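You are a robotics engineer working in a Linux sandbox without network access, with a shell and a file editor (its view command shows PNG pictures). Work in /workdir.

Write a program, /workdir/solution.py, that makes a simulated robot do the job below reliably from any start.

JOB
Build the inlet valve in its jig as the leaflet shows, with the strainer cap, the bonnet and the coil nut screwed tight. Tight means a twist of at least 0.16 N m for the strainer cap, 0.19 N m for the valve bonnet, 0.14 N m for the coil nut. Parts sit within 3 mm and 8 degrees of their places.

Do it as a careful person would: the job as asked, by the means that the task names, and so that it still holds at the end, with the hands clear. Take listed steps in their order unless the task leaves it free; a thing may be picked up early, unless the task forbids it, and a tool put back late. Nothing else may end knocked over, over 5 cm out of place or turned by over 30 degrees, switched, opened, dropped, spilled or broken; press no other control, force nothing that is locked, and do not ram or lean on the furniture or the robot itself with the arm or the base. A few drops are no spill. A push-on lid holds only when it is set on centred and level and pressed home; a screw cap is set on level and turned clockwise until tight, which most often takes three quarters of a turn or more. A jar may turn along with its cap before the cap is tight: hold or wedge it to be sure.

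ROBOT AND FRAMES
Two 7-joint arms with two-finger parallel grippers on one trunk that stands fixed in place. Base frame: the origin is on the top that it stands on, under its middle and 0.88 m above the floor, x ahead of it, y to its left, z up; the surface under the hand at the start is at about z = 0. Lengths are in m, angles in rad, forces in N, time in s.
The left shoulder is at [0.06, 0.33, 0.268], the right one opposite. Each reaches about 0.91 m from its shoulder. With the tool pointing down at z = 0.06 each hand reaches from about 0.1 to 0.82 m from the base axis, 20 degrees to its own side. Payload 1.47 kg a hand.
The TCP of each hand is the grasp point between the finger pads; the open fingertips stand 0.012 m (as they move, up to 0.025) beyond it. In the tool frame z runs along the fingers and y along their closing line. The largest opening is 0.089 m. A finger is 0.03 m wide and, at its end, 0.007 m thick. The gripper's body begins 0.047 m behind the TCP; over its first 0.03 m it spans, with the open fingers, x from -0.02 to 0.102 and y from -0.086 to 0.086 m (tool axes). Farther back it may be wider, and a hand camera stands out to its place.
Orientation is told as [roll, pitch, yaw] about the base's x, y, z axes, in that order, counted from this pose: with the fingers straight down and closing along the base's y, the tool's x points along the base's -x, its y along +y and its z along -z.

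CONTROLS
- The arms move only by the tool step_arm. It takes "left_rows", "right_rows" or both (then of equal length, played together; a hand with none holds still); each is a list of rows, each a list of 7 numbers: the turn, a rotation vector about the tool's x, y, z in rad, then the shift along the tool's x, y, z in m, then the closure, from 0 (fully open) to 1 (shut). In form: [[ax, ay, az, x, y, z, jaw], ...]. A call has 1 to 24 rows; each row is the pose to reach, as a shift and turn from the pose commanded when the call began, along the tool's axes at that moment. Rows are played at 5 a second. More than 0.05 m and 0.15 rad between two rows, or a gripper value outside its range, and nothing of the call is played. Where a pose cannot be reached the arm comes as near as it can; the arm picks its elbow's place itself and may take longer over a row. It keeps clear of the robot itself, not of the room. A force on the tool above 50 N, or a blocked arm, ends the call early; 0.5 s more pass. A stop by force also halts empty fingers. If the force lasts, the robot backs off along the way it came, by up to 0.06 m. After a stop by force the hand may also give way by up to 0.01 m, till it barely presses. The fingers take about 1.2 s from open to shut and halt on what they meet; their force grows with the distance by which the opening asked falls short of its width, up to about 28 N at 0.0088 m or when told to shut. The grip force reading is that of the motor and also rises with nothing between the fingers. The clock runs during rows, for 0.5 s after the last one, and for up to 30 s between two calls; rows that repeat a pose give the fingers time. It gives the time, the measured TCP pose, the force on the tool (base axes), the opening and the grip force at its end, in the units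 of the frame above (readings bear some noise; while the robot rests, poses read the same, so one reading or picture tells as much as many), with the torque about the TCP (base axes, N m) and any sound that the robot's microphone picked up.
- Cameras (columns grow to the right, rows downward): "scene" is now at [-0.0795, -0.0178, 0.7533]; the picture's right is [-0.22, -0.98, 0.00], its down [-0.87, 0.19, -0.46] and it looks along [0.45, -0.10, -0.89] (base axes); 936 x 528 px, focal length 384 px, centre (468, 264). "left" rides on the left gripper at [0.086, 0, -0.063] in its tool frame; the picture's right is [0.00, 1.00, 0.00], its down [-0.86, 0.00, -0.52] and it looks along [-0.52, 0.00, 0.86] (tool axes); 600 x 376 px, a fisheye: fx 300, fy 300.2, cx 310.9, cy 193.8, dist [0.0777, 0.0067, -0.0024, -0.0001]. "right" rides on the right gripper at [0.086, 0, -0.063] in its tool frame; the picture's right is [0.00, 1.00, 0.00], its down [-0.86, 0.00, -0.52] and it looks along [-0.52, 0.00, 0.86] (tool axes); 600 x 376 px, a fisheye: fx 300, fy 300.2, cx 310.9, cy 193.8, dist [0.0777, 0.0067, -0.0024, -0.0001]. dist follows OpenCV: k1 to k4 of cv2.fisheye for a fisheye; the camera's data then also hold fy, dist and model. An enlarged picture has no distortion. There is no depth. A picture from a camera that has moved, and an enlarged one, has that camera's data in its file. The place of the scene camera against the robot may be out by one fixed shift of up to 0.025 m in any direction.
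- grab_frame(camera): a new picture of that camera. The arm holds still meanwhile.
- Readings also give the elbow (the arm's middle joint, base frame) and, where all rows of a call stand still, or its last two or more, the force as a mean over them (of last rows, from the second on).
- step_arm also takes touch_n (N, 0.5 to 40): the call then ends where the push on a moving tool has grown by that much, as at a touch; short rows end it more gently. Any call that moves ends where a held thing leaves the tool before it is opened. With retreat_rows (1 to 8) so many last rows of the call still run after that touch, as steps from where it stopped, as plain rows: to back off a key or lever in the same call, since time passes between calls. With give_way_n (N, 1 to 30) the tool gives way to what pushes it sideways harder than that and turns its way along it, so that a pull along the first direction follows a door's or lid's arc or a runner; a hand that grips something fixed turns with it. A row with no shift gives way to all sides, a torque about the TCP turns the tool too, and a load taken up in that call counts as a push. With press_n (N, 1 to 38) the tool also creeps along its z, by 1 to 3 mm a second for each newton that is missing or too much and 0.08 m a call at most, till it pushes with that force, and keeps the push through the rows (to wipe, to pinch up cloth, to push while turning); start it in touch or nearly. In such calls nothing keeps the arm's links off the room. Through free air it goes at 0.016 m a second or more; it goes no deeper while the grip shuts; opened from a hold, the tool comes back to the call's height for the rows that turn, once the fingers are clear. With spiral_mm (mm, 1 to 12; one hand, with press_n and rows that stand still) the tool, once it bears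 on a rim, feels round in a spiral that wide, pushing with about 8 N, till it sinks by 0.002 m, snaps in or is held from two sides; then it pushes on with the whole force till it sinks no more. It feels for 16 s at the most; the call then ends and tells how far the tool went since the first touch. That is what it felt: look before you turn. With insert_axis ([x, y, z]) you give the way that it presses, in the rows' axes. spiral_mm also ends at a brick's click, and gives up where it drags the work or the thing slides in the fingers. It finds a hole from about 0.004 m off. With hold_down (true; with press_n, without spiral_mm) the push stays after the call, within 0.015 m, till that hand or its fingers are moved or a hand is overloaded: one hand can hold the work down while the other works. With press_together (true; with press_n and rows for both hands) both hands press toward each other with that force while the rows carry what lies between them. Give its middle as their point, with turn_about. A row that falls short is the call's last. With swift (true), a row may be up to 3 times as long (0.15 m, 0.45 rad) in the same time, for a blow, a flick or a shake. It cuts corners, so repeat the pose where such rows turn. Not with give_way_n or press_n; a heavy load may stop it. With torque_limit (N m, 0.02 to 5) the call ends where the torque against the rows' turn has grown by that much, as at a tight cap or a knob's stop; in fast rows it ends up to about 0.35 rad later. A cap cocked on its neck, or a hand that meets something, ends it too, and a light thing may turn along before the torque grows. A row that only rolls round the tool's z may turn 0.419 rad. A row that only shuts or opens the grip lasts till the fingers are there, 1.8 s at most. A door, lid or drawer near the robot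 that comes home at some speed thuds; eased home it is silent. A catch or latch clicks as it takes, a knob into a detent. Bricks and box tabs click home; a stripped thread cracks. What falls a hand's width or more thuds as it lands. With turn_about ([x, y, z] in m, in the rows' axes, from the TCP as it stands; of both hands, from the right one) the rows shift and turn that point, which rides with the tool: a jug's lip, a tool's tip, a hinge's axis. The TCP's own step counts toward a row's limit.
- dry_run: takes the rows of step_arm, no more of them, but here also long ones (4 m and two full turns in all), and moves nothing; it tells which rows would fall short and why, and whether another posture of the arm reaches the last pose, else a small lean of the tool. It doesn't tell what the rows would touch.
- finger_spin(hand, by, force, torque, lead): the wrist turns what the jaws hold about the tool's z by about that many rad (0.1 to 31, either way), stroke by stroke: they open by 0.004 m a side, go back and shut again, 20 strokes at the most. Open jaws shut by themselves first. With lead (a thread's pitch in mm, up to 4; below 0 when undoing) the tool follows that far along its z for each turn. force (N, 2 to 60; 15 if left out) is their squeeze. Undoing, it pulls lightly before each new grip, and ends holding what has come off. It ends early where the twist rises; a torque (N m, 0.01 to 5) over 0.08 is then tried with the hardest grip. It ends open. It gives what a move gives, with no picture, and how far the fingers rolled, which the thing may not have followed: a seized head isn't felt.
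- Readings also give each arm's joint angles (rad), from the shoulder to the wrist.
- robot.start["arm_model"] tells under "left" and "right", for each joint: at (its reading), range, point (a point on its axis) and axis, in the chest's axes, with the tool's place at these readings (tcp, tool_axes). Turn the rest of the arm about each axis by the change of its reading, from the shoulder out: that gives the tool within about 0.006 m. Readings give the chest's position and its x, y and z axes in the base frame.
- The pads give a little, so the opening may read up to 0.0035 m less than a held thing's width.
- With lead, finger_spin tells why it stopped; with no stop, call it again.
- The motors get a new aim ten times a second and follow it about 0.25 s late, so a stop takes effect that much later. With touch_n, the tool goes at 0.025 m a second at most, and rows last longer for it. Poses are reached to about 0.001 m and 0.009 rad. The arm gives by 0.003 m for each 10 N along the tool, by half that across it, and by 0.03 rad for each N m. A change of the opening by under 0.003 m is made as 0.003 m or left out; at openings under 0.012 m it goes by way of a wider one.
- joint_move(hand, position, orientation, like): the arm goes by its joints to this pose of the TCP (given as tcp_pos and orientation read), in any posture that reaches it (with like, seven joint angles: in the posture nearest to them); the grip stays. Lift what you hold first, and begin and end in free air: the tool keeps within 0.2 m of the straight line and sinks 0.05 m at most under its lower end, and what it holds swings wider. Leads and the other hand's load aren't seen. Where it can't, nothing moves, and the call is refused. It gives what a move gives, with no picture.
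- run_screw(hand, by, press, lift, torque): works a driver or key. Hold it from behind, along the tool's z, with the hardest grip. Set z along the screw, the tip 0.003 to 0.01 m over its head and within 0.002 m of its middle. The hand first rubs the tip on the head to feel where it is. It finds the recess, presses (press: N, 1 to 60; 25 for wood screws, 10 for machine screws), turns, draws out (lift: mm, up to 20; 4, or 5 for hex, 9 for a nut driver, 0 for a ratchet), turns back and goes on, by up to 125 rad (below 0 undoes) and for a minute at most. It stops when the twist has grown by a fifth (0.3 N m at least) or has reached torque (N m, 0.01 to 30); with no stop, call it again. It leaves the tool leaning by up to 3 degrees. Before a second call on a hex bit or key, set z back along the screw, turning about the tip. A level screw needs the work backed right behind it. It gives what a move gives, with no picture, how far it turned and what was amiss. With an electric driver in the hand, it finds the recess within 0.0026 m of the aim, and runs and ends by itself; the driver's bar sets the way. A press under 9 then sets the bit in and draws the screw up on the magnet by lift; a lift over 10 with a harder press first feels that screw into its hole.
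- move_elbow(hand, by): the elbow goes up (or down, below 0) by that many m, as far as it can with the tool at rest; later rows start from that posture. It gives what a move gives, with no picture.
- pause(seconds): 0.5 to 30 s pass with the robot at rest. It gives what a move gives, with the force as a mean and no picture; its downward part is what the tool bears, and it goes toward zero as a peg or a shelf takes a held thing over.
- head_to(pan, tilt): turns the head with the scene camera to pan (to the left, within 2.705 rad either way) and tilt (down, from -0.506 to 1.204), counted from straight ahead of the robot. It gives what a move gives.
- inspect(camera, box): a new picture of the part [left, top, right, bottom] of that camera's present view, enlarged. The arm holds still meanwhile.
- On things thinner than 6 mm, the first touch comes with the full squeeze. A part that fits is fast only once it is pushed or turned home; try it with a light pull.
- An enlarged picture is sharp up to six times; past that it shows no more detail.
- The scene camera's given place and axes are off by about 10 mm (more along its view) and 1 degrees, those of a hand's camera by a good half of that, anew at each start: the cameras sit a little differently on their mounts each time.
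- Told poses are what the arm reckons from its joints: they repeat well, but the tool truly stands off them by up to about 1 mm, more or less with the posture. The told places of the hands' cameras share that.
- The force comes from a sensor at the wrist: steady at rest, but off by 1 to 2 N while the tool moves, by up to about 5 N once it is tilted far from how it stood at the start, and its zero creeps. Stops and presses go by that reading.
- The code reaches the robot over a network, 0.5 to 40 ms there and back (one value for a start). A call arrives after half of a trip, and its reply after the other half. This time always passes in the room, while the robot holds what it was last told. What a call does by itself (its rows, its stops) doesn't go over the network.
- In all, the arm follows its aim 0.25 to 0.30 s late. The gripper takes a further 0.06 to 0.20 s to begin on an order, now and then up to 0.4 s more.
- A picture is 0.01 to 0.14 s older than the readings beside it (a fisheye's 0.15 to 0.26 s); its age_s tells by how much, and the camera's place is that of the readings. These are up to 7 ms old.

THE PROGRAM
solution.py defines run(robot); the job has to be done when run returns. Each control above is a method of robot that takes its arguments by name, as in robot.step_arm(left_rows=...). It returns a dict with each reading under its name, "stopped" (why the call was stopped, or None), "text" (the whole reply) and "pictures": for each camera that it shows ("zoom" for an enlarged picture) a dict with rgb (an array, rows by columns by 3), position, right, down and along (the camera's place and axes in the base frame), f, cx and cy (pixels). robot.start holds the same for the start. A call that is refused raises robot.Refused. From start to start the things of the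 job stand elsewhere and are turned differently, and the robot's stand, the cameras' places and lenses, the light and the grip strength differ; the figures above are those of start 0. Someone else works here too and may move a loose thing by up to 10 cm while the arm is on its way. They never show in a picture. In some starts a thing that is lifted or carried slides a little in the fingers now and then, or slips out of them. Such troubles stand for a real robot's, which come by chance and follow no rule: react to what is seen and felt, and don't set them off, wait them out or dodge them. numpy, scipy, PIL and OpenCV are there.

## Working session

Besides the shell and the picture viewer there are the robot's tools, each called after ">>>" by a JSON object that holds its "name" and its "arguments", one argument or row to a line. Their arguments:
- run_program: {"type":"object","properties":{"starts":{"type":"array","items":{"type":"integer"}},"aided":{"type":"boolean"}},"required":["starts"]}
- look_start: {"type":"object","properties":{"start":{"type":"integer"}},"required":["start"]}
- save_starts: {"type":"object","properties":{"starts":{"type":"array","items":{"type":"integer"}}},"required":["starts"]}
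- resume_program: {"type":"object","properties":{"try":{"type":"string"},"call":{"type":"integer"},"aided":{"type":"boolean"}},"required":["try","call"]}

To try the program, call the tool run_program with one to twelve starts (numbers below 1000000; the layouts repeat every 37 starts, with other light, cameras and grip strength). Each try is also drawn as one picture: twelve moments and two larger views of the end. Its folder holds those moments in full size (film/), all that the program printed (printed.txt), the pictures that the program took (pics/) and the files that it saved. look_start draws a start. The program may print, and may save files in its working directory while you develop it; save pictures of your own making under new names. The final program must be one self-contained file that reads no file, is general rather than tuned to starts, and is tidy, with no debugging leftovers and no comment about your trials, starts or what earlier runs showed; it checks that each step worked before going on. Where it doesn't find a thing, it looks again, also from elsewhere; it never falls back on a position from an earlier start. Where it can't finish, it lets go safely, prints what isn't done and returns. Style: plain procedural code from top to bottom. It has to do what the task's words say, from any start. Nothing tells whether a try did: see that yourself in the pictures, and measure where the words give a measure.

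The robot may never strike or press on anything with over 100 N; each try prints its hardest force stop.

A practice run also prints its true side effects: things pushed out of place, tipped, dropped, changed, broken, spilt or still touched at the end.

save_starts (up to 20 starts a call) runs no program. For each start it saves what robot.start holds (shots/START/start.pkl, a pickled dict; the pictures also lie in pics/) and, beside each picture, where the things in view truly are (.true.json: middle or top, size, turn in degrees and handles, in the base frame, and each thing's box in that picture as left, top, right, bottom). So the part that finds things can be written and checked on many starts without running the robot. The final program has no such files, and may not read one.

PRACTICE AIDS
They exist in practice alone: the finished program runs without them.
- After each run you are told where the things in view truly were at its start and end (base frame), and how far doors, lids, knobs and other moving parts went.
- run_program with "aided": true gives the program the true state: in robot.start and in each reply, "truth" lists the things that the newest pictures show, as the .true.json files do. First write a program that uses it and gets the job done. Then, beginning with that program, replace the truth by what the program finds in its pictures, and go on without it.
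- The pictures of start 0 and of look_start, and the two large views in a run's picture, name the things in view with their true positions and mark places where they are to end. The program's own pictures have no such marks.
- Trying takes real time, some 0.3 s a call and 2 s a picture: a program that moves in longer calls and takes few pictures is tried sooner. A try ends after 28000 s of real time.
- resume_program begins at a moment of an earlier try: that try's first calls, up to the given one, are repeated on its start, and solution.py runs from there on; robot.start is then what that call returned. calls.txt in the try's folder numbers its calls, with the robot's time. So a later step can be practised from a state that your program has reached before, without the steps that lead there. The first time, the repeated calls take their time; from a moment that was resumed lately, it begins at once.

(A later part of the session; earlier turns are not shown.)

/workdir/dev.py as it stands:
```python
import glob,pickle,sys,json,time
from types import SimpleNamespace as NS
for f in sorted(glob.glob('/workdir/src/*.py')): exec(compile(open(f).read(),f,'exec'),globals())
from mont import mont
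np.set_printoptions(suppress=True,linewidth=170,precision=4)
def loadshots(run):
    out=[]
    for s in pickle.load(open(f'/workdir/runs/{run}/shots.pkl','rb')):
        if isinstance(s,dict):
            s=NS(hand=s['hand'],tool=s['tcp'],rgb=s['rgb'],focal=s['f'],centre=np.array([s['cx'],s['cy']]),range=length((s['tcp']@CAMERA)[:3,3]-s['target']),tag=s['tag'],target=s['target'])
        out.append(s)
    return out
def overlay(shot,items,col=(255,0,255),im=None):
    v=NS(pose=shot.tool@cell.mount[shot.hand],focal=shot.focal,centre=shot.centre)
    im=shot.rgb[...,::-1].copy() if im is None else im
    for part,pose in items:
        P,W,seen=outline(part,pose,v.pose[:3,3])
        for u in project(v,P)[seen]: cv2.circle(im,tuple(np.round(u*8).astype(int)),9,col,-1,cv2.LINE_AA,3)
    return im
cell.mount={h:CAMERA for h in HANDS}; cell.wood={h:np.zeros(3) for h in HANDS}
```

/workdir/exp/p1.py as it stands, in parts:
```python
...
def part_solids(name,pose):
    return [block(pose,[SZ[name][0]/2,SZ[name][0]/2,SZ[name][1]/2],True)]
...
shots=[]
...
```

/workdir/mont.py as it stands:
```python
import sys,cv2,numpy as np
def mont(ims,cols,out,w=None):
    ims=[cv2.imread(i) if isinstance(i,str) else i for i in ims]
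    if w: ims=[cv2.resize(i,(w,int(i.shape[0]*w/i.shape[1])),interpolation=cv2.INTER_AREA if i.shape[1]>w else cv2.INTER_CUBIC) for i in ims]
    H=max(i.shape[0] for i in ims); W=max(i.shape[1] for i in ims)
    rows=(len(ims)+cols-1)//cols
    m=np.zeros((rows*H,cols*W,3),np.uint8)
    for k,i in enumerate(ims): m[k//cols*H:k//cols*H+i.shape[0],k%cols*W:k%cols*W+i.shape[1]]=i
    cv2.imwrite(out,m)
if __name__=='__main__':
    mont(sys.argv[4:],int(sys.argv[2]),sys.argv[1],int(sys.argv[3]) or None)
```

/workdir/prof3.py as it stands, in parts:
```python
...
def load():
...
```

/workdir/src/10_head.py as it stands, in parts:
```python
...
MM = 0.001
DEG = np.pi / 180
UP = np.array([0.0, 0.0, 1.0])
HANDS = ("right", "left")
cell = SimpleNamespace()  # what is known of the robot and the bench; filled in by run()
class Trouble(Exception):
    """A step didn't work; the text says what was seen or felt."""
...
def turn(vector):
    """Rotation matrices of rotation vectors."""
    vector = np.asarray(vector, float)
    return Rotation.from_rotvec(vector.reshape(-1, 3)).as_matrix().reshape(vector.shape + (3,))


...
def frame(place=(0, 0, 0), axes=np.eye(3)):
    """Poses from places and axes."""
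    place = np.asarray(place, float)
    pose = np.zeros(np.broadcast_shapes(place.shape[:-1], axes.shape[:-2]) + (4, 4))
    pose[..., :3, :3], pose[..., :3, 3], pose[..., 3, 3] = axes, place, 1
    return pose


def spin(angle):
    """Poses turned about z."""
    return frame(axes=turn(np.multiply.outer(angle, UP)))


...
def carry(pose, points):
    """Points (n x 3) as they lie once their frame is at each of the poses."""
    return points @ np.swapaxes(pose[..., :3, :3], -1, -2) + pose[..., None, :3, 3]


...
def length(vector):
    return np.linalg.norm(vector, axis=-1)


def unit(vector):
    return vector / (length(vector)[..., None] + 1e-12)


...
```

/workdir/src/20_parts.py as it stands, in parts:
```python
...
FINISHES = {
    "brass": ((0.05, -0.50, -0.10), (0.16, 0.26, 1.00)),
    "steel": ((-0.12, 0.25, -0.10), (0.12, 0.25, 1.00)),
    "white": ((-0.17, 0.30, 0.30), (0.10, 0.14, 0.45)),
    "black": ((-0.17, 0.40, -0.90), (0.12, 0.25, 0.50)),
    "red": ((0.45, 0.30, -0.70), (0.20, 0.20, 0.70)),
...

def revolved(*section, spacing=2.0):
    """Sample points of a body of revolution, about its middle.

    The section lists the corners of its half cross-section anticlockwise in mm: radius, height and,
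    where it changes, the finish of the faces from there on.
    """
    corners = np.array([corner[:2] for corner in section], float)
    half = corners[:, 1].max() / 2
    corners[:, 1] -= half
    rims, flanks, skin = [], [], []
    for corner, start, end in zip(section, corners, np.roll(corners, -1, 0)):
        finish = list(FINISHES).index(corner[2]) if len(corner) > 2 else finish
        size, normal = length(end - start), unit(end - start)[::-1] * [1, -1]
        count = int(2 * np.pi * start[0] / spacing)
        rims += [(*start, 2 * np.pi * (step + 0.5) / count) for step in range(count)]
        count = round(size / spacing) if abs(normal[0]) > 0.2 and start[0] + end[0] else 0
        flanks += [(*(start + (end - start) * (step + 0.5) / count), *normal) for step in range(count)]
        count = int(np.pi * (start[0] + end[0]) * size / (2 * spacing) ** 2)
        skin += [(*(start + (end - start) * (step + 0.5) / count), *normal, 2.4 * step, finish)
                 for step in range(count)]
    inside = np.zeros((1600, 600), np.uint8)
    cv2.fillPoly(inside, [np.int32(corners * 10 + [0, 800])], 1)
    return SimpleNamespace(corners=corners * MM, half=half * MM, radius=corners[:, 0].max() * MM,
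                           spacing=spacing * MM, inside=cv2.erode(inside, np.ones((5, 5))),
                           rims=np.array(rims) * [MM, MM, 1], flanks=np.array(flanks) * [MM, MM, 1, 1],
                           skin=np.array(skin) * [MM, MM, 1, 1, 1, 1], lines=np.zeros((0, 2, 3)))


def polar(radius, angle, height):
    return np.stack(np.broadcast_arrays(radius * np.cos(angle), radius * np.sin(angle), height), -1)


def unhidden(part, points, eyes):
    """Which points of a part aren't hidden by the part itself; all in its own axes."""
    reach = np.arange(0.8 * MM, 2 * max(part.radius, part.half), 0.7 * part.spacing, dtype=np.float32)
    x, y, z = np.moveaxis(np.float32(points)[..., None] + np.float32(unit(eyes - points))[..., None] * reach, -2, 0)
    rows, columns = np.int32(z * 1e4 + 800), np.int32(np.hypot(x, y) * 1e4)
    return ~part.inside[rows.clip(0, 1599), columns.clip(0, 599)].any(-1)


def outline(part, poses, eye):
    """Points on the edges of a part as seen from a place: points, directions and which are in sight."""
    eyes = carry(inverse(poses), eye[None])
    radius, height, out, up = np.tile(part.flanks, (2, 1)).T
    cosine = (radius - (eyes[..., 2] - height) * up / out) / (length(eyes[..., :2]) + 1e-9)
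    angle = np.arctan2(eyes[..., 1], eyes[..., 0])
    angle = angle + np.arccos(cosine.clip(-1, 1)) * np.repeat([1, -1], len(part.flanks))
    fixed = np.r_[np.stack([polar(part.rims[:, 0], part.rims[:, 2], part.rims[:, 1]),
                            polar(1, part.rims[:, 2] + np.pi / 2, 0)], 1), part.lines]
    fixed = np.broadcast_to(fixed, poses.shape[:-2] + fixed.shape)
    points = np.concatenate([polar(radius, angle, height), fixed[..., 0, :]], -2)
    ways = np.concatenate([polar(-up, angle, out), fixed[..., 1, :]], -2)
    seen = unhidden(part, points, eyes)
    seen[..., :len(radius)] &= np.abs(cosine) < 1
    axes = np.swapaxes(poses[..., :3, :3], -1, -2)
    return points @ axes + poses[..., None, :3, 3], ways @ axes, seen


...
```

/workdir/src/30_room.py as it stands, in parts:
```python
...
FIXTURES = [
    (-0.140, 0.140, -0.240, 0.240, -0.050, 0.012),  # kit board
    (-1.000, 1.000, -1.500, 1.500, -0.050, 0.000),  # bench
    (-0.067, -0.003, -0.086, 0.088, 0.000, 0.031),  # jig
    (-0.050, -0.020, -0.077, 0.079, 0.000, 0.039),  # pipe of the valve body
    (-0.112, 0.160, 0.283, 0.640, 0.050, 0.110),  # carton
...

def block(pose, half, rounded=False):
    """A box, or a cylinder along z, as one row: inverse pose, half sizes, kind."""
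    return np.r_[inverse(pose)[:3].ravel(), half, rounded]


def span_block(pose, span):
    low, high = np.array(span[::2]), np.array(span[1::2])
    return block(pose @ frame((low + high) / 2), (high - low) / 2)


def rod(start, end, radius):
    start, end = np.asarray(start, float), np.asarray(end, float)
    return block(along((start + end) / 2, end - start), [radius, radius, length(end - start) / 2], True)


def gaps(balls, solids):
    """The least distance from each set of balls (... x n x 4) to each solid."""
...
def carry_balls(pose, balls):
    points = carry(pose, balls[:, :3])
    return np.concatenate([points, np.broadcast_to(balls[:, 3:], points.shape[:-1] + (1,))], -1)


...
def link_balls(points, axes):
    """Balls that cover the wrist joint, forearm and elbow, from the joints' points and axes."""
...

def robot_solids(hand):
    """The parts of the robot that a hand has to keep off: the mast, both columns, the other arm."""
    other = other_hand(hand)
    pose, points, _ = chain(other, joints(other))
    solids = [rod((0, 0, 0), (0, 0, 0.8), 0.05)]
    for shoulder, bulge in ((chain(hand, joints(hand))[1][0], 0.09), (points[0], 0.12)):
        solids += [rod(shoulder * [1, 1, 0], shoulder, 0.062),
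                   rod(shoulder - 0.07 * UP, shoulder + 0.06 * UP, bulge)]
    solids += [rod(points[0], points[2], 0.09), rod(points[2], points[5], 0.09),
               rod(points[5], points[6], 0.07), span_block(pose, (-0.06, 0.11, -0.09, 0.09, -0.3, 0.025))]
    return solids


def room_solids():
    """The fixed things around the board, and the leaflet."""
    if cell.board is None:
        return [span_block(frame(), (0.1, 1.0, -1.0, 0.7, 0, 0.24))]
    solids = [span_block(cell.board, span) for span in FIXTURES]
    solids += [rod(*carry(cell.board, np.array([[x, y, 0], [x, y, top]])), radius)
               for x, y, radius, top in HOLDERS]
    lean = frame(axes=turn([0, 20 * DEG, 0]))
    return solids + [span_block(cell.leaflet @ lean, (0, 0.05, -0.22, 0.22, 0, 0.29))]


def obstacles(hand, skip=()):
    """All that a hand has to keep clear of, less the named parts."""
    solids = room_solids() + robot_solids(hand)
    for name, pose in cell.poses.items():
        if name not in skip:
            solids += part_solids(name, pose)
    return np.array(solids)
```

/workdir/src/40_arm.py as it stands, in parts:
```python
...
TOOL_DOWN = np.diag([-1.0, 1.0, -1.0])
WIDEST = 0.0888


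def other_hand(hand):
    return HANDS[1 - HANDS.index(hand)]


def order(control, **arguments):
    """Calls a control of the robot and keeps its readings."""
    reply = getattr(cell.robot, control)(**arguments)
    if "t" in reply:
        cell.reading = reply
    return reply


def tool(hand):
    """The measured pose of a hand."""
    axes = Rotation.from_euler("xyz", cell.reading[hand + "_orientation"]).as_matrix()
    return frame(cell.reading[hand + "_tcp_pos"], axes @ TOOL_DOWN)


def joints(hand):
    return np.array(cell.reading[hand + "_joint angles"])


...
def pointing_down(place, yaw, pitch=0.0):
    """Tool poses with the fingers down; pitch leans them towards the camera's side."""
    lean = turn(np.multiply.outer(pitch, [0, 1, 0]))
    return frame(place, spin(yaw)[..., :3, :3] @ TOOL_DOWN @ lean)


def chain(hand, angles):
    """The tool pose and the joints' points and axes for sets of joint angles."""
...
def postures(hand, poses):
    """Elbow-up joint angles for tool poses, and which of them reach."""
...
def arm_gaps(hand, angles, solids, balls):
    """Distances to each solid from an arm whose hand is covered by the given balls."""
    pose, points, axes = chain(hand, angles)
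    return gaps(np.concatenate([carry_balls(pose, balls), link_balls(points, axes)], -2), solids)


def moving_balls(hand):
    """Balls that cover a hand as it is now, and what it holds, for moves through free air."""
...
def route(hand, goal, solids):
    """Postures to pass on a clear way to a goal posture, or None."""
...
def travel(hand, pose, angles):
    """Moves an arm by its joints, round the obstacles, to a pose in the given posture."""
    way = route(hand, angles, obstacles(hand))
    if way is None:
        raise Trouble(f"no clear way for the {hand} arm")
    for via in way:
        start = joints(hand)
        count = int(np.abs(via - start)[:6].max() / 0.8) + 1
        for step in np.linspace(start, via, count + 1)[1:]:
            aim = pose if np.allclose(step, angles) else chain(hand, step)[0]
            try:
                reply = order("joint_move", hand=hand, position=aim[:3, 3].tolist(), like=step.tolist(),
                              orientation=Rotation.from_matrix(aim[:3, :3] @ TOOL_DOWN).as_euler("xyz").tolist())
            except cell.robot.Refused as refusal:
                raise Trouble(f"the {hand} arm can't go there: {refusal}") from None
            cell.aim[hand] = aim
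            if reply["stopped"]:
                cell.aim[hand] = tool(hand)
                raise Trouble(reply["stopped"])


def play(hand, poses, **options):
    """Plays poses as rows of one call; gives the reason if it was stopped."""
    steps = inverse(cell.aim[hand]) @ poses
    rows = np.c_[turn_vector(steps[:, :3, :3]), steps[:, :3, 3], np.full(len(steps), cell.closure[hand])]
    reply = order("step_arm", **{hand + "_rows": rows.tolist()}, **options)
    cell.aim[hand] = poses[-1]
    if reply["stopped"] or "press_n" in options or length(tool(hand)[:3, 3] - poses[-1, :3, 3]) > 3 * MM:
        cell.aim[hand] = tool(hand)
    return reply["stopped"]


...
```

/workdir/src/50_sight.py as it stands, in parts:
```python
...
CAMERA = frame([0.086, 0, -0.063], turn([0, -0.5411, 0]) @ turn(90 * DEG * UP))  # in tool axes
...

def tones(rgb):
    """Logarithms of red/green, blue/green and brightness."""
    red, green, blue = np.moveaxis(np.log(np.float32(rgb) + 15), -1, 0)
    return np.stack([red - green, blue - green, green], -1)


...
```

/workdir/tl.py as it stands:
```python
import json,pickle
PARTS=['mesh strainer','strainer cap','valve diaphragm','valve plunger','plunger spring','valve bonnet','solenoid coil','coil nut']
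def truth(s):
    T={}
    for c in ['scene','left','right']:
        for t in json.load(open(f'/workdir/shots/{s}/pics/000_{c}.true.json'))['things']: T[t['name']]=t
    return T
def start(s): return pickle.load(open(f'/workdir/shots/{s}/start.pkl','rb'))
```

View /workdir/pics/a.png

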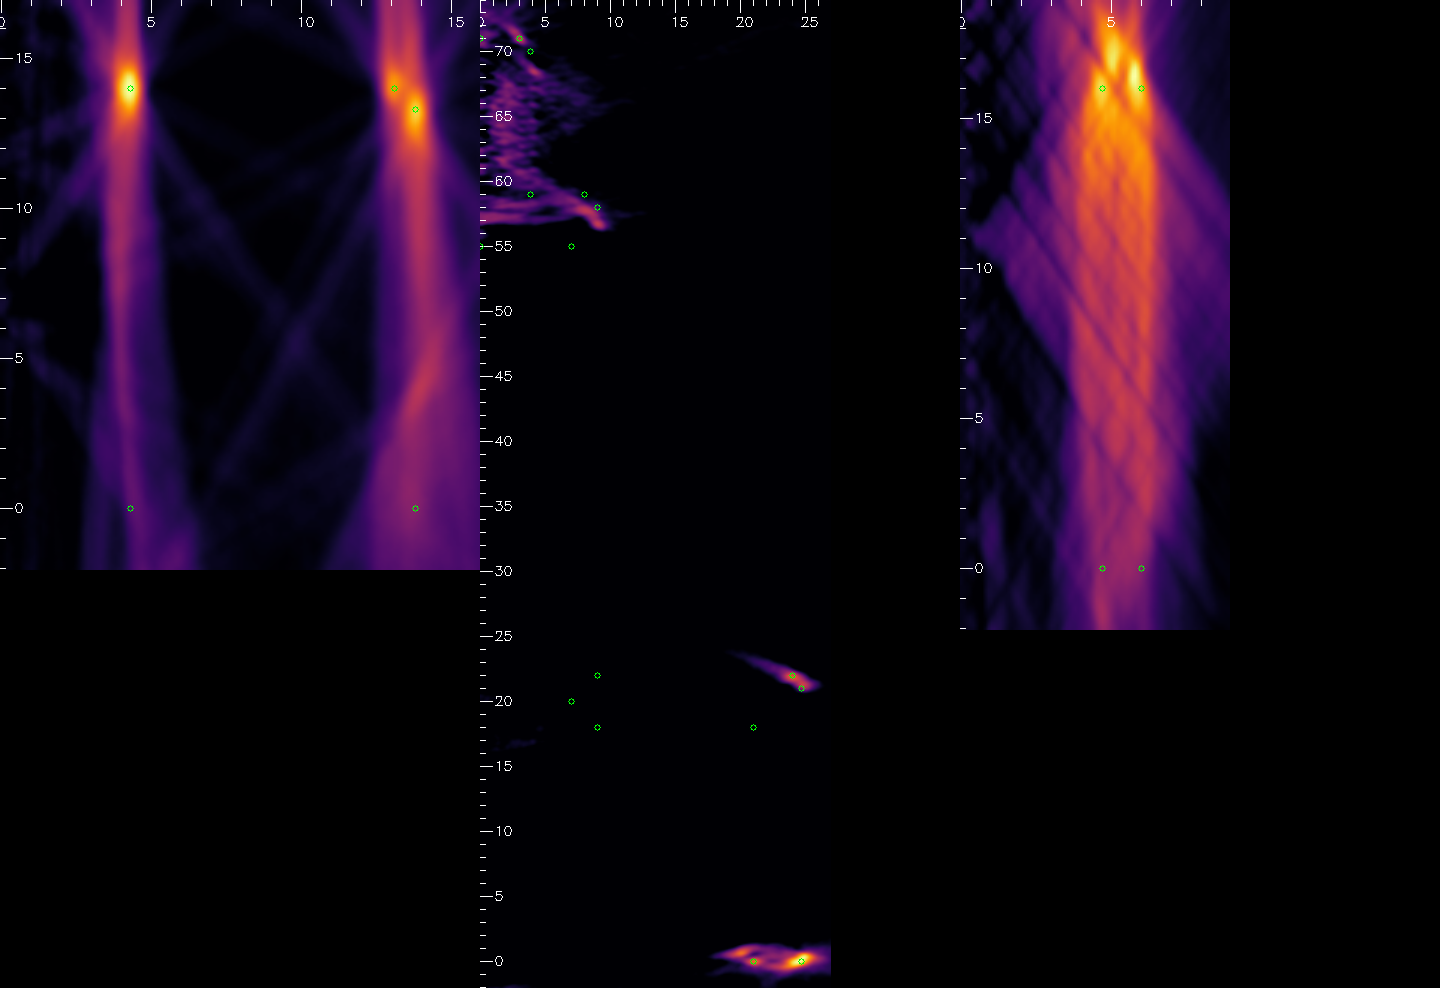

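```bash
cd /workdir
python3 - <<'E'
s=open('src/20_parts.py').read()
a=s.index('def revolved'); b=s.index('def polar')
new='''def revolved(section, grips=(), rests=(), tabs=(), ribs=(), spacing=2.0):
    """A body of revolution as sample points about its middle, from measures in mm above its foot.

    section: the corners of its half cross-section, anticlockwise: radius, height and, where it
    changes, the finish from there on. grips: radius and heights of the stretches that may be
    gripped. rests: tilts in degrees at which it rests other than upright. tabs: straight edges that
    stand out from it. ribs: radius and height of further circular edges.
    """
    corners = np.array([corner[:2] for corner in section], float)
    half = corners[:, 1].max() / 2
    corners[:, 1] -= half
    edges, flanks, skin = [], [], []
    for radius, height in np.r_[corners, np.reshape(ribs, (-1, 2)) - [0, half]]:
        angles = np.linspace(0, 2 * np.pi, int(2 * np.pi * radius / spacing), endpoint=False)
        edges += zip(polar(radius, angles, height), polar(1, angles + np.pi / 2, 0))
    for start, end in np.reshape(tabs, (-1, 2, 3)) - half * UP:
        edges += [(start + share * (end - start), unit(end - start)) for share in np.linspace(0.1, 0.9, 6)]
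    for corner, start, end in zip(section, corners, np.roll(corners, -1, 0)):
        if len(corner) > 2:
            finish = list(FINISHES).index(corner[2])
        size, normal = length(end - start), unit(end - start)[::-1] * [1, -1]
        count = round(size / spacing) if abs(normal[0]) > 0.2 and start[0] + end[0] else 0
        flanks += [(*(start + (end - start) * (step + 0.5) / count), *normal) for step in range(count)]
        count = int(np.pi * (start[0] + end[0]) * size / (2 * spacing) ** 2)
        skin += [(*(start + (end - start) * (step + 0.5) / count), *normal, 2.4 * step, finish)
                 for step in range(count)]
    inside = np.zeros((1600, 600), np.uint8)
    cv2.fillPoly(inside, [np.int32(corners * 10 + [0, 800])], 1)
    return SimpleNamespace(
        corners=corners * MM, half=half * MM, radius=corners[:, 0].max() * MM, spacing=spacing * MM,
        inside=cv2.erode(inside, np.ones((5, 5))), edges=np.array(edges) * [[MM], [1]],
        flanks=np.array(flanks) * [MM, MM, 1, 1], skin=np.array(skin) * [MM, MM, 1, 1, 1, 1],
        grips=(np.reshape(grips, (-1, 3)) - [0, half, half]) * MM, rests=np.array(rests) * DEG, keyed=len(tabs) > 0)


'''
s=s[:a]+new+s[b:]
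s=s.replace('''    fixed = np.r_[np.stack([polar(part.rims[:, 0], part.rims[:, 2], part.rims[:, 1]),
                            polar(1, part.rims[:, 2] + np.pi / 2, 0)], 1), part.lines]
    fixed = np.broadcast_to(fixed, poses.shape[:-2] + fixed.shape)
''','''    fixed = np.broadcast_to(part.edges, poses.shape[:-2] + part.edges.shape)
''')
tab='''TERMINAL_EDGES = [edge for side in (-1, 1) for edge in (
    ((21, 3 * side, 25), (29, 3 * side, 25)), ((29, 3 * side, 25), (29, 9 * side, 25)),
    ((19, 9 * side, 25), (29, 9 * side, 25)))]

PARTS = {
    "mesh strainer": revolved(
        [(0, 0, "white"), (6.65, 0), (7.6, 1), (7.6, 4), (7.1, 4, "steel"), (7.1, 32, "white"), (7.6, 32),
         (7.6, 35), (6.65, 36), (0, 36)],
        grips=[(7.6, 0, 36)], rests=[90], spacing=1.5),
    "strainer cap": revolved(
        [(11.8, 0, "brass"), (15.8, 0), (15.8, 22.7), (14.4, 24), (0, 24), (0, 21), (11.8, 21)],
        grips=[(16, 0, 24)], rests=[90, 180]),
    "valve diaphragm": revolved(
        [(0, 0, "red"), (15, 0), (16, 1), (16, 3.6), (15.6, 4), (9.2, 4, "white"), (9.2, 19.6), (8.8, 20),
         (7.8, 20), (6.8, 19), (6.8, 4, "red"), (0, 4)],
        grips=[(9.2, 4, 20), (16, 0, 4)], rests=[113, 180]),
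    "valve plunger": revolved(
        [(0, 0, "steel"), (5.5, 0), (6.5, 1), (6.5, 33.5), (6, 34), (3.5, 34), (3.5, 41), (2.5, 42), (0, 42)],
        grips=[(6.5, 0, 34), (3.5, 34, 42)], rests=[90], spacing=1.2),
    "plunger spring": revolved(
        [(4.6, 0, "steel"), (5.9, 0), (5.9, 16), (4.6, 16)],
        grips=[(6, 0, 16)], rests=[90], ribs=[(5.9, height) for height in (3, 6, 10, 13)], spacing=1.2),
    "valve bonnet": revolved(
        [(21, 0, "brass"), (24.7, 0), (24.7, 21.1), (24, 22), (9, 22, "steel"), (9, 56.8), (8, 57.8), (4, 57.8),
         (4, 69), (3, 71), (0, 71), (0, 55, "black"), (7, 55), (7, 20, "brass"), (9, 18), (20.3, 18), (20.3, 0.7)],
        grips=[(25, 0, 22), (9, 22, 58), (4, 58, 71)], rests=[113], spacing=2.5),
    "solenoid coil": revolved(
        [(10, 0, "black"), (19.6, 0), (21, 1.4), (21, 34.6), (19.6, 36), (10, 36), (9.6, 35.5), (9.6, 0.5)],
        grips=[(21, 0, 36)], rests=[90, 180], tabs=TERMINAL_EDGES, spacing=2.5),
    "coil nut": revolved(
        [(4.3, 0, "blue"), (8, 0), (8, 4), (13.8, 4), (13.8, 13.2), (13.1, 14), (4.3, 14)],
        grips=[(14, 4, 14), (8, 0, 4)], rests=[90, 180], spacing=1.5),
    "large port": revolved(
        [(0, 23, "brass"), (0, 0), (24, 0), (24, 27.4), (23.4, 28), (20, 28), (20, 34.4), (19.4, 35), (17.7, 35),
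         (16.8, 33.8), (16.8, 23)],
        grips=[(24, 0, 28), (20, 28, 35)]),
    "small port": revolved(
        [(0, 10, "brass"), (0, 0), (15, 0), (15, 27.4), (14.4, 28), (11.2, 28), (11.2, 34.4), (10.6, 35),
         (9.2, 35), (8.4, 34), (8.4, 10)],
        grips=[(15, 0, 28), (11.2, 28, 35)], spacing=1.5),
}


'''
a=s.index('def polar'); b=s.index('def unhidden')
pol=s[a:b]; s=s[:a]+tab+s[b:]
s=s.replace('def revolved',pol+'def revolved')
open('src/20_parts.py','w').write(s)
s=open('src/30_room.py').read()
s=s.replace('''

def block(''','''
HOLDERS = [(-0.060, 0.190, 0.012, 0.022), (0.081, 0.041, 0.012, 0.022), (0.082, -0.029, 0.004, 0.022)]


def block(''',1)
s=s.replace('''def robot_solids''','''def part_solids(name, pose):
    solids = [block(pose @ frame((low + high) / 2 * UP), [radius, radius, (high - low) / 2], True)
              for radius, low, high in PARTS[name].grips]
    return solids + [span_block(pose, np.array([19, 29, -9, 9, 6, 8]) * MM)] * PARTS[name].keyed


def part_balls(name):
    """Points on the edges and faces of a part."""
    part = PARTS[name]
    points = np.r_[part.edges[::5, 0], polar(part.skin[::4, 0], part.skin[::4, 4], part.skin[::4, 1])]
    return np.c_[points, np.zeros(len(points))]


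def robot_solids''')
open('src/30_room.py','w').write(s)
E
cat >> dev.py <<'E'
import tl
class Fake:
    Refused=RuntimeError
    def __init__(s,n):
        s.start=tl.start(n); s.r={k:v for k,v in s.start.items() if k!='pictures'}; s.log=[]
    def setq(s,h,q):
        T=chain(h,np.array(q))[0]; s.r=dict(s.r); s.r[h+'_joint angles']=list(q); s.r[h+'_tcp_pos']=T[:3,3]
        s.r[h+'_orientation']=Rotation.from_matrix(T[:3,:3]@TOOL_DOWN).as_euler('xyz'); s.r['stopped']=None; return s.r
    def joint_move(s,hand,position,like,orientation): s.log.append((hand,np.round(like,2))); return s.setq(hand,like)
    def pause(s,seconds): return s.r
def setup(n):
    cell.robot=Fake(n); cell.reading=cell.robot.r; cell.held=None; cell.poses={}
    cell.aim={h:tool(h) for h in HANDS}; cell.closure={h:0. for h in HANDS}
    T=tl.truth(n); cell.board=frame([*T['valve kit board']['centre'][:2],0]); cell.leaflet=frame([0.5,cell.board[1,3],0])
    if 'valve leaflet' in T:
        L=T['valve leaflet']; cell.leaflet=frame([*L['centre'][:2],0])@spin((L['yaw']+90)*DEG)@frame([-L['size'][1]/2,0,0])
    return T
def put(h,p,yaw,pitch=0):
    q,ok=postures(h,pointing_down(p,yaw,pitch)); assert ok; cell.reading=cell.robot.setq(h,q); cell.aim[h]=tool(h)
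E
cat > t1.py <<'E'
from dev import *
T=setup(33); print(T.get('valve leaflet'),cell.leaflet[:3,3]); put('left',[0.35,0.3,0.35],1.5)
h='right'; S=obstacles(h)
for P in ([0.327,-0.3,0.1],[0.327,-0.3,0.04],[0.186,-0.191,0.1],[0.186,-0.191,0.04]):
    poses=pointing_down(P,np.arange(8)*np.pi/4,np.zeros(8)); q,ok=postures(h,poses)
    pose,pts,ax=chain(h,q); B=np.concatenate([carry_balls(pose,moving_balls(h)),link_balls(pts,ax)],-2)
    G=gaps(B[:,:,None],S); print(P,B.shape)
    for i in range(8):
        b,s=np.unravel_index(G[i].argmin(),G[i].shape); print('  ',ok[i],q[i].round(2),round(G[i].min()*1000),'ball',b,B[i,b].round(3),'solid',s)
E
python3 t1.py
```

```text
{'name': 'valve leaflet', 'centre': [0.615, -0.147, 0.133], 'size': [0.42, 0.193, 0.265], 'yaw': -92.0, 'tilt': 0, 'foot_top_z': [0.0, 0.265], 'box': [239, 226, 528, 428]} [ 0.5186 -0.1436  0.    ]
[0.327, -0.3, 0.1] (8, 85, 4)
   False [ 0.12 -0.5  -0.01  2.91 -0.    0.73 -2.97] 5 ball 80 [ 0.195 -0.315  0.388  0.07 ] solid 21
   True [ 0.11 -0.5  -0.    2.91  0.    0.73  2.47] 5 ball 80 [ 0.195 -0.315  0.388  0.07 ] solid 21
   True [ 0.11 -0.5  -0.    2.91  0.    0.73  1.68] -1 ball 71 [ 0.327 -0.392  0.172  0.026] solid 6
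   True [ 0.11 -0.5  -0.    2.91  0.    0.73  0.9 ] 5 ball 80 [ 0.195 -0.315  0.388  0.07 ] solid 21
   True [ 0.11 -0.5  -0.    2.91  0.    0.73  0.11] 5 ball 80 [ 0.195 -0.315  0.388  0.07 ] solid 21
   True [ 0.11 -0.5   0.    2.91  0.    0.73 -0.67] 5 ball 80 [ 0.195 -0.315  0.388  0.07 ] solid 21
   True [ 0.11 -0.5   0.    2.91  0.    0.73 -1.46] 5 ball 80 [ 0.195 -0.315  0.388  0.07 ] solid 21
   True [ 0.11 -0.5   0.    2.91  0.    0.73 -2.24] 5 ball 80 [ 0.195 -0.315  0.388  0.07 ] solid 21
[0.327, -0.3, 0.04] (8, 85, 4)
   False [ 0.12 -0.25 -0.    2.96 -0.    0.43 -2.97] -8 ball 80 [ 0.209 -0.314  0.342  0.07 ] solid 21
   True [ 0.11 -0.25  0.    2.96  0.    0.43  2.47] -8 ball 80 [ 0.209 -0.313  0.342  0.07 ] solid 21
   True [ 0.11 -0.25 -0.    2.96  0.    0.43  1.68] -8 ball 80 [ 0.209 -0.313  0.342  0.07 ] solid 21
   True [ 0.11 -0.25 -0.    2.96  0.    0.43  0.9 ] -8 ball 80 [ 0.209 -0.313  0.342  0.07 ] solid 21
   True [ 0.11 -0.25  0.    2.96  0.    0.43  0.11] -8 ball 80 [ 0.209 -0.313  0.342  0.07 ] solid 21
   True [ 0.11 -0.25 -0.    2.96  0.    0.43 -0.67] -8 ball 80 [ 0.209 -0.313  0.342  0.07 ] solid 21
   True [ 0.11 -0.25 -0.    2.96  0.    0.43 -1.46] -8 ball 80 [ 0.209 -0.313  0.342  0.07 ] solid 21
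   True [ 0.11 -0.25 -0.    2.96  0.    0.43 -2.24] -8 ball 80 [ 0.209 -0.313  0.342  0.07 ] solid 21
[0.186, -0.191, 0.1] (8, 85, 4)
   False [ 0.83 -1.   -0.    3.08  0.    0.99 -2.31] -7 ball 80 [ 0.094 -0.292  0.392  0.07 ] solid 21
   False [ 0.84 -1.   -0.02  3.08 -0.01  0.99 -2.97] -7 ball 80 [ 0.096 -0.293  0.392  0.07 ] solid 21
   False [ 0.83 -1.   -0.    3.08  0.    0.99  2.4 ] -7 ball 80 [ 0.094 -0.292  0.392  0.07 ] solid 21
   False [ 0.83 -1.   -0.    3.08  0.    0.99  1.62] -7 ball 80 [ 0.094 -0.292  0.392  0.07 ] solid 21
   False [ 0.83 -1.   -0.    3.08  0.    0.99  0.83] -7 ball 80 [ 0.094 -0.292  0.392  0.07 ] solid 21
   False [ 0.83 -1.   -0.    3.08  0.    0.99  0.05] -7 ball 80 [ 0.094 -0.292  0.392  0.07 ] solid 21
   False [ 0.83 -1.   -0.    3.08  0.    0.99 -0.74] -7 ball 80 [ 0.094 -0.292  0.392  0.07 ] solid 21
   False [ 0.83 -1.   -0.    3.08  0.    0.99 -1.52] -7 ball 80 [ 0.094 -0.292  0.392  0.07 ] solid 21
[0.186, -0.191, 0.04] (8, 85, 4)
   False [ 0.83 -0.77 -0.    3.08  0.    0.66 -2.31] -22 ball 80 [ 0.113 -0.272  0.376  0.07 ] solid 21
   False [ 0.83 -0.76 -0.02  3.08 -0.    0.66 -2.97] -22 ball 80 [ 0.115 -0.273  0.376  0.07 ] solid 21
   False [ 0.83 -0.77 -0.    3.08  0.    0.66  2.4 ] -22 ball 80 [ 0.113 -0.272  0.376  0.07 ] solid 21
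   False [ 0.83 -0.77 -0.    3.08  0.    0.66  1.62] -22 ball 80 [ 0.113 -0.272  0.376  0.07 ] solid 21
   False [ 0.83 -0.77 -0.    3.08  0.    0.66  0.83] -22 ball 80 [ 0.113 -0.272  0.376  0.07 ] solid 21
   False [ 0.83 -0.77 -0.    3.08  0.    0.66  0.05] -22 ball 80 [ 0.113 -0.272  0.376  0.07 ] solid 21
   False [ 0.83 -0.77 -0.    3.08  0.    0.66 -0.74] -22 ball 80 [ 0.113 -0.272  0.376  0.07 ] solid 21
   False [ 0.83 -0.77 -0.    3.08  0.    0.66 -1.52] -22 ball 80 [ 0.113 -0.272  0.376  0.07 ] solid 21
```

```bash
cd /workdir; python3 - <<'E'
s=open('src/30_room.py').read()
a=s.index('def robot_solids'); b=s.index('def room_solids')
s=s[:a]+'''def column_solids(hand):
    """The column that an arm stands on, and its shoulder."""
    shoulder = np.add(cell.robot.start["arm_model"][hand]["point"][0], cell.robot.start["chest position"])
    return [rod(shoulder * [1, 1, 0], shoulder, 0.062), rod(shoulder - 0.07 * UP, shoulder + 0.06 * UP, 0.10)]


def robot_solids(hand):
    """The mast and the other arm."""
    other = other_hand(hand)
    pose, points, _ = chain(other, joints(other))
    return column_solids(other) + [
        rod((0, 0, 0), (0, 0, 0.8), 0.05), rod(points[0], points[2], 0.09), rod(points[2], points[5], 0.09),
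        rod(points[5], points[6], 0.07), span_block(pose, (-0.06, 0.11, -0.09, 0.09, -0.3, 0.025))]


'''+s[b:]
a=s.index('def room_solids'); b=s.index('def obstacles')
s=s[:a]+'''def room_solids():
    """The fixed things around the board, and the leaflet; for what isn't found yet, the space it may be in."""
    if cell.board is None:
        return [span_block(frame(), (0.1, 1.0, -1.0, 0.7, 0, 0.24))]
    solids = [span_block(cell.board, span) for span in FIXTURES]
    solids += [rod(*carry(cell.board, np.array([[x, y, 0], [x, y, top]])), radius)
               for x, y, radius, top in HOLDERS]
    if cell.leaflet is None:
        return solids + [span_block(cell.board, (0.15, 0.6, -0.4, 0.4, 0, 0.27))]
    lean = frame(axes=turn([0, 20 * DEG, 0]))
    return solids + [span_block(cell.leaflet @ lean, (0, 0.05, -0.22, 0.22, 0, 0.29))]


'''+s[b:]
open('src/30_room.py','w').write(s)
s=open('src/40_arm.py').read()
s=s.replace('''    return gaps(np.concatenate([carry_balls(pose, balls), link_balls(points, axes)], -2), solids)
''','''    balls = carry_balls(pose, balls)
    return np.concatenate([gaps(np.concatenate([balls, link_balls(points, axes)], -2), solids),
                           gaps(balls, column_solids(hand))], -1)
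''')
s=s.replace('''def play(hand''','''def go_to_best(hand, poses, costs):
    """Takes a hand to the cheapest of the poses that it has room at; tells whether there was one."""
    angles, reached = postures(hand, poses)
    room = arm_gaps(hand, angles, obstacles(hand), moving_balls(hand)).min(-1)
    costs = costs + 0.03 * length(angles - joints(hand)) + 10 * (0.025 - room).clip(0)
    for best in [index for index in costs.argsort() if reached[index] and room[index] > 6 * MM][:4]:
        if travel(hand, poses[best], angles[best]):
            return True
    return False


def park(hand):
    """Takes a hand up and out of the other one's way."""
    poses = pointing_down(PARKING[hand], COMPASS, 0.3)
    if length(tool(hand)[:3, 3] - PARKING[hand]) > 0.01 and not go_to_best(hand, poses, 0):
        raise Trouble(f"the {hand} arm can't get out of the way")


def play(hand''')
s=s.replace('''    """Moves an arm by its joints, round the obstacles, to a pose in the given posture."""
    way = route(hand, angles, obstacles(hand))
    if way is None:
        raise Trouble(f"no clear way for the {hand} arm")
    for via in way:''','''    """Moves an arm by its joints, round the obstacles, to a pose in a posture; tells whether it got there."""
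    way = route(hand, angles, obstacles(hand))
    for via in way or []:''')
s=s.replace('''            except cell.robot.Refused as refusal:
                raise Trouble(f"the {hand} arm can't go there: {refusal}") from None
''','''            except cell.robot.Refused:
                return False
''')
s=s.replace('''                raise Trouble(reply["stopped"])
''','''                raise Trouble(reply["stopped"])
    return way is not None
''')
s=s.replace('''WIDEST = 0.0888
''','''WIDEST = 0.0888
COMPASS = np.arange(16) * 22.5 * DEG
PARKING = {"left": (0.33, 0.36, 0.40), "right": (0.40, -0.27, 0.57)}
''')
s=s.replace('''    if "t" in reply:''','''    if "left_tcp_pos" in reply:''')
open('src/40_arm.py','w').write(s)
s=open('src/50_sight.py').read()
s=s.replace('''def tones(rgb)''','''def look_at(hand, target, radius, distance, side=UP, seen_from=()):
    """A picture of a place from as near the given side as there is room, unlike the views already had."""
    yaws, pitches = (grid.ravel() for grid in np.meshgrid(COMPASS, [-0.3, 0, 0.27, 0.54, 0.8]))
    poses = pointing_down((0, 0, 0), yaws, pitches)
    cameras = poses @ cell.mount[hand]
    sides = -cameras[:, :3, 2]
    poses = frame(target + distance * sides - cameras[:, :3, 3]) @ poses
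    costs = length(sides - unit(side)) + 0.3 * (pitches > 0.6)
    for earlier in seen_from:
        costs = costs + 3 * (0.7 - length(sides - unit(earlier - target))).clip(0)
    line = target + sides[:, None] * np.linspace(0.03, distance, 20)[:, None]
    hidden = gaps(np.concatenate([line, np.zeros((len(line), 20, 1))], -1), obstacles(hand)).min(-1)
    if not go_to_best(hand, poses, costs + 100 * (0.008 - hidden).clip(0)):
        return None
    order("pause", seconds=0.5)
    return photograph(hand, target, radius)


def tones(rgb)''')
open('src/50_sight.py','w').write(s)
E
cat > exp/p2.py <<'E'
import pickle, time
def run(robot):
    t0=time.time(); shots=[]
    cell.robot=robot; cell.reading=robot.start; cell.held=None; cell.poses={}; cell.board=cell.leaflet=None
    cell.aim={h:tool(h) for h in HANDS}; cell.closure={h:0. for h in HANDS}; cell.mount={h:CAMERA for h in HANDS}
    def keep(s,tag,target):
        if s: s.tag=tag; s.target=np.array(target); shots.append(s)
        else: print('no view',tag,target)
    P=np.array([0.3,-0.1,0.]); keep(look_at('left',P,0.4,0.58),'over',P); print(tool('left')[:3,3],joints('left'))
    pickle.dump(shots,open('shots.pkl','wb')); print(len(shots),time.time()-t0,cell.reading['t'])
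E
cat > t1.py <<'E'
from dev import *
def photograph(h,t,r): return True
import dev; dev.photograph=photograph
for n in range(37):
    T=setup(n); B,L=cell.board,cell.leaflet; cell.board=cell.leaflet=None; t=time.time()
    r=look_at('left',np.array([0.3,-0.1,0.]),0.4,0.58); c=(tool('left')@CAMERA)
    cell.board=B; n0=len(cell.robot.log)
    try: park('right'); ok=1
    except Trouble as e: ok=0
    print(n,r,c[:3,3].round(2),tool('left')[:3,3].round(2),n0,'park',ok,len(cell.robot.log)-n0,joints('right').round(1),round(time.time()-t,1))
E
python3 t1.py
```

```text
0 True [ 0.16 -0.04  0.56] [ 0.22 -0.07  0.48] 1 park 1 3 [ 0.1 -0.4 -0.   1.5  0.1  1.8 -0.3] 0.1
1 True [ 0.16 -0.04  0.56] [ 0.22 -0.07  0.48] 1 park 1 3 [-0.1 -0.2 -0.   1.2  0.3  2.1 -1.5] 0.1
2 True [ 0.16 -0.04  0.56] [ 0.22 -0.07  0.48] 1 park 1 5 [ 0.1 -0.4 -0.   1.5  0.1  1.8 -0.3] 0.1
3 True [0.19 0.01 0.56] [ 0.24 -0.04  0.48] 2 park 1 2 [ 0.1 -0.4 -0.   1.5  0.1  1.8 -0.3] 0.0
4 True [0.19 0.01 0.56] [ 0.24 -0.04  0.48] 2 park 1 2 [-0.1 -0.2 -0.   1.2  0.3  2.1 -1.5] 0.0
5 True [ 0.16 -0.04  0.56] [ 0.22 -0.07  0.48] 1 park 1 4 [ 0.1 -0.4 -0.   1.5  0.1  1.8 -0.3] 0.1
6 True [ 0.16 -0.04  0.56] [ 0.22 -0.07  0.48] 1 park 1 4 [ 0.1 -0.4 -0.   1.5  0.1  1.8 -0.3] 0.2
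7 True [ 0.16 -0.04  0.56] [ 0.22 -0.07  0.48] 1 park 1 3 [-0.1 -0.2 -0.   1.2  0.3  2.1 -1.5] 0.1
8 True [0.19 0.01 0.56] [ 0.24 -0.04  0.48] 2 park 1 2 [-0.1 -0.2 -0.   1.2  0.3  2.1 -1.5] 0.0Traceback (most recent call last):
  File "/workdir/t1.py", line 5, in <module>
    T=setup(n); B,L=cell.board,cell.leaflet; cell.board=cell.leaflet=None; t=time.time()
  File "/workdir/dev.py", line 34, in setup
    T=tl.truth(n); cell.board=frame([*T['valve kit board']['centre'][:2],0]); cell.leaflet=frame([0.5,cell.board[1,3],0])
                                      ~^^^^^^^^^^^^^^^^^^^
KeyError: 'valve kit board'
```

View /workdir/shots/33/pics/000_left.png

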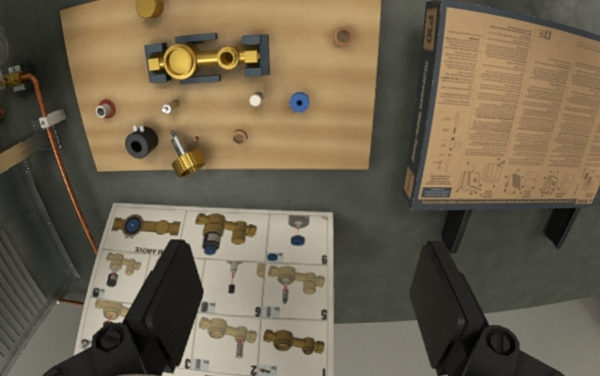

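```bash
cd /workdir; python3 - <<'E'
import tl,numpy as np
for n in range(37):
    s=tl.start(n); print(n,np.round(s['left_tcp_pos'],2),np.round(s['right_tcp_pos'],2),np.round(s['right_elbow'],2),end=' | ' if n%2==0 else '\n')
print(np.array(s['arm_model']['left']['range']).round(2).tolist())
E
```

```text
0 [0.39 0.03 0.32] [ 0.19 -0.59  0.26] [ 0.   -0.21  0.53] | 1 [0.46 0.   0.31] [ 0.27 -0.28  0.32] [-0.05 -0.53  0.46]
2 [0.46 0.   0.33] [ 0.19 -0.71  0.33] [ 0.05 -0.3   0.57] | 3 [0.32 0.05 0.37] [ 0.42 -0.33  0.29] [ 0.02 -0.19  0.53]
4 [0.39 0.06 0.33] [ 0.28 -0.27  0.35] [-0.04 -0.52  0.48] | 5 [ 0.46 -0.02  0.31] [ 0.19 -0.71  0.34] [ 0.05 -0.31  0.57]
6 [ 0.39 -0.05  0.32] [ 0.28 -0.37  0.27] [-0.06 -0.12  0.44] | 7 [ 0.46 -0.01  0.36] [ 0.34 -0.31  0.37] [-0.02 -0.5   0.5 ]
8 [0.37 0.12 0.35] [ 0.41 -0.22  0.28] [ 0.07 -0.48  0.53] | 9 [0.46 0.01 0.36] [ 0.16 -0.6   0.36] [ 0.01 -0.22  0.54]
10 [ 0.46 -0.02  0.27] [ 0.27 -0.38  0.27] [-0.06 -0.12  0.44] | 11 [0.38 0.07 0.34] [ 0.36 -0.29  0.33] [ 0.02 -0.53  0.48]
12 [ 0.46 -0.02  0.35] [ 0.37 -0.28  0.33] [ 0.03 -0.52  0.5 ] | 13 [ 0.46 -0.01  0.35] [ 0.26 -0.38  0.33] [-0.04 -0.11  0.45]
14 [0.55 0.02 0.28] [ 0.28 -0.27  0.32] [-0.04 -0.53  0.47] | 15 [0.46 0.02 0.29] [ 0.37 -0.27  0.37] [ 0.04 -0.51  0.5 ]
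16 [ 0.46 -0.03  0.24] [ 0.29 -0.36  0.35] [-0.01 -0.11  0.45] | 17 [ 0.46 -0.03  0.3 ] [ 0.2  -0.7   0.28] [ 0.05 -0.31  0.57]
18 [0.46 0.08 0.27] [ 0.33 -0.22  0.37] [ 0.   -0.47  0.52] | 19 [ 0.46 -0.02  0.33] [ 0.19 -0.71  0.35] [ 0.05 -0.31  0.56]
20 [ 0.46 -0.03  0.29] [ 0.31 -0.34  0.3 ] [-0.01 -0.09  0.44] | 21 [ 0.39 -0.04  0.29] [ 0.34 -0.31  0.37] [ 0.   -0.53  0.48]
22 [0.38 0.08 0.35] [ 0.39 -0.24  0.33] [ 0.05 -0.49  0.52] | 23 [0.34 0.2  0.35] [ 0.44 -0.15  0.27] [ 0.09 -0.39  0.56]
24 [ 0.39 -0.03  0.29] [ 0.26 -0.38  0.31] [-0.05 -0.12  0.44] | 25 [ 0.46 -0.03  0.34] [ 0.29 -0.36  0.33] [-0.05 -0.13  0.46]
26 [ 0.46 -0.01  0.36] [ 0.17 -0.6   0.33] [ 0.01 -0.21  0.54] | 27 [0.36 0.16 0.36] [ 0.35 -0.18  0.36] [ 0.02 -0.45  0.54]
28 [ 0.46 -0.    0.26] [ 0.29 -0.36  0.34] [-0.01 -0.1   0.45] | 29 [ 0.39 -0.02  0.36] [ 0.34 -0.31  0.37] [-0.02 -0.5   0.5 ]
30 [ 0.46 -0.02  0.29] [ 0.29 -0.36  0.33] [-0.05 -0.13  0.46] | 31 [ 0.32 -0.03  0.37] [ 0.17 -0.6   0.31] [ 0.01 -0.21  0.54]
32 [ 0.49 -0.01  0.27] [ 0.19 -0.71  0.37] [ 0.05 -0.31  0.56] | 33 [0.32 0.03 0.37] [ 0.28 -0.27  0.34] [-0.03 -0.53  0.47]
34 [ 0.39 -0.06  0.32] [ 0.29 -0.36  0.29] [-0.06 -0.13  0.46] | 35 [ 0.46 -0.02  0.3 ] [ 0.19 -0.71  0.36] [ 0.05 -0.31  0.57]
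36 [ 0.39 -0.05  0.33] [ 0.28 -0.37  0.26] [-0.06 -0.12  0.44] | [[-3.05, 3.05], [-2.02, 2.06], [-3.05, 3.05], [-0.05, 3.16], [-3.05, 3.05], [-1.66, 3.11], [-3.05, 3.05]]
```

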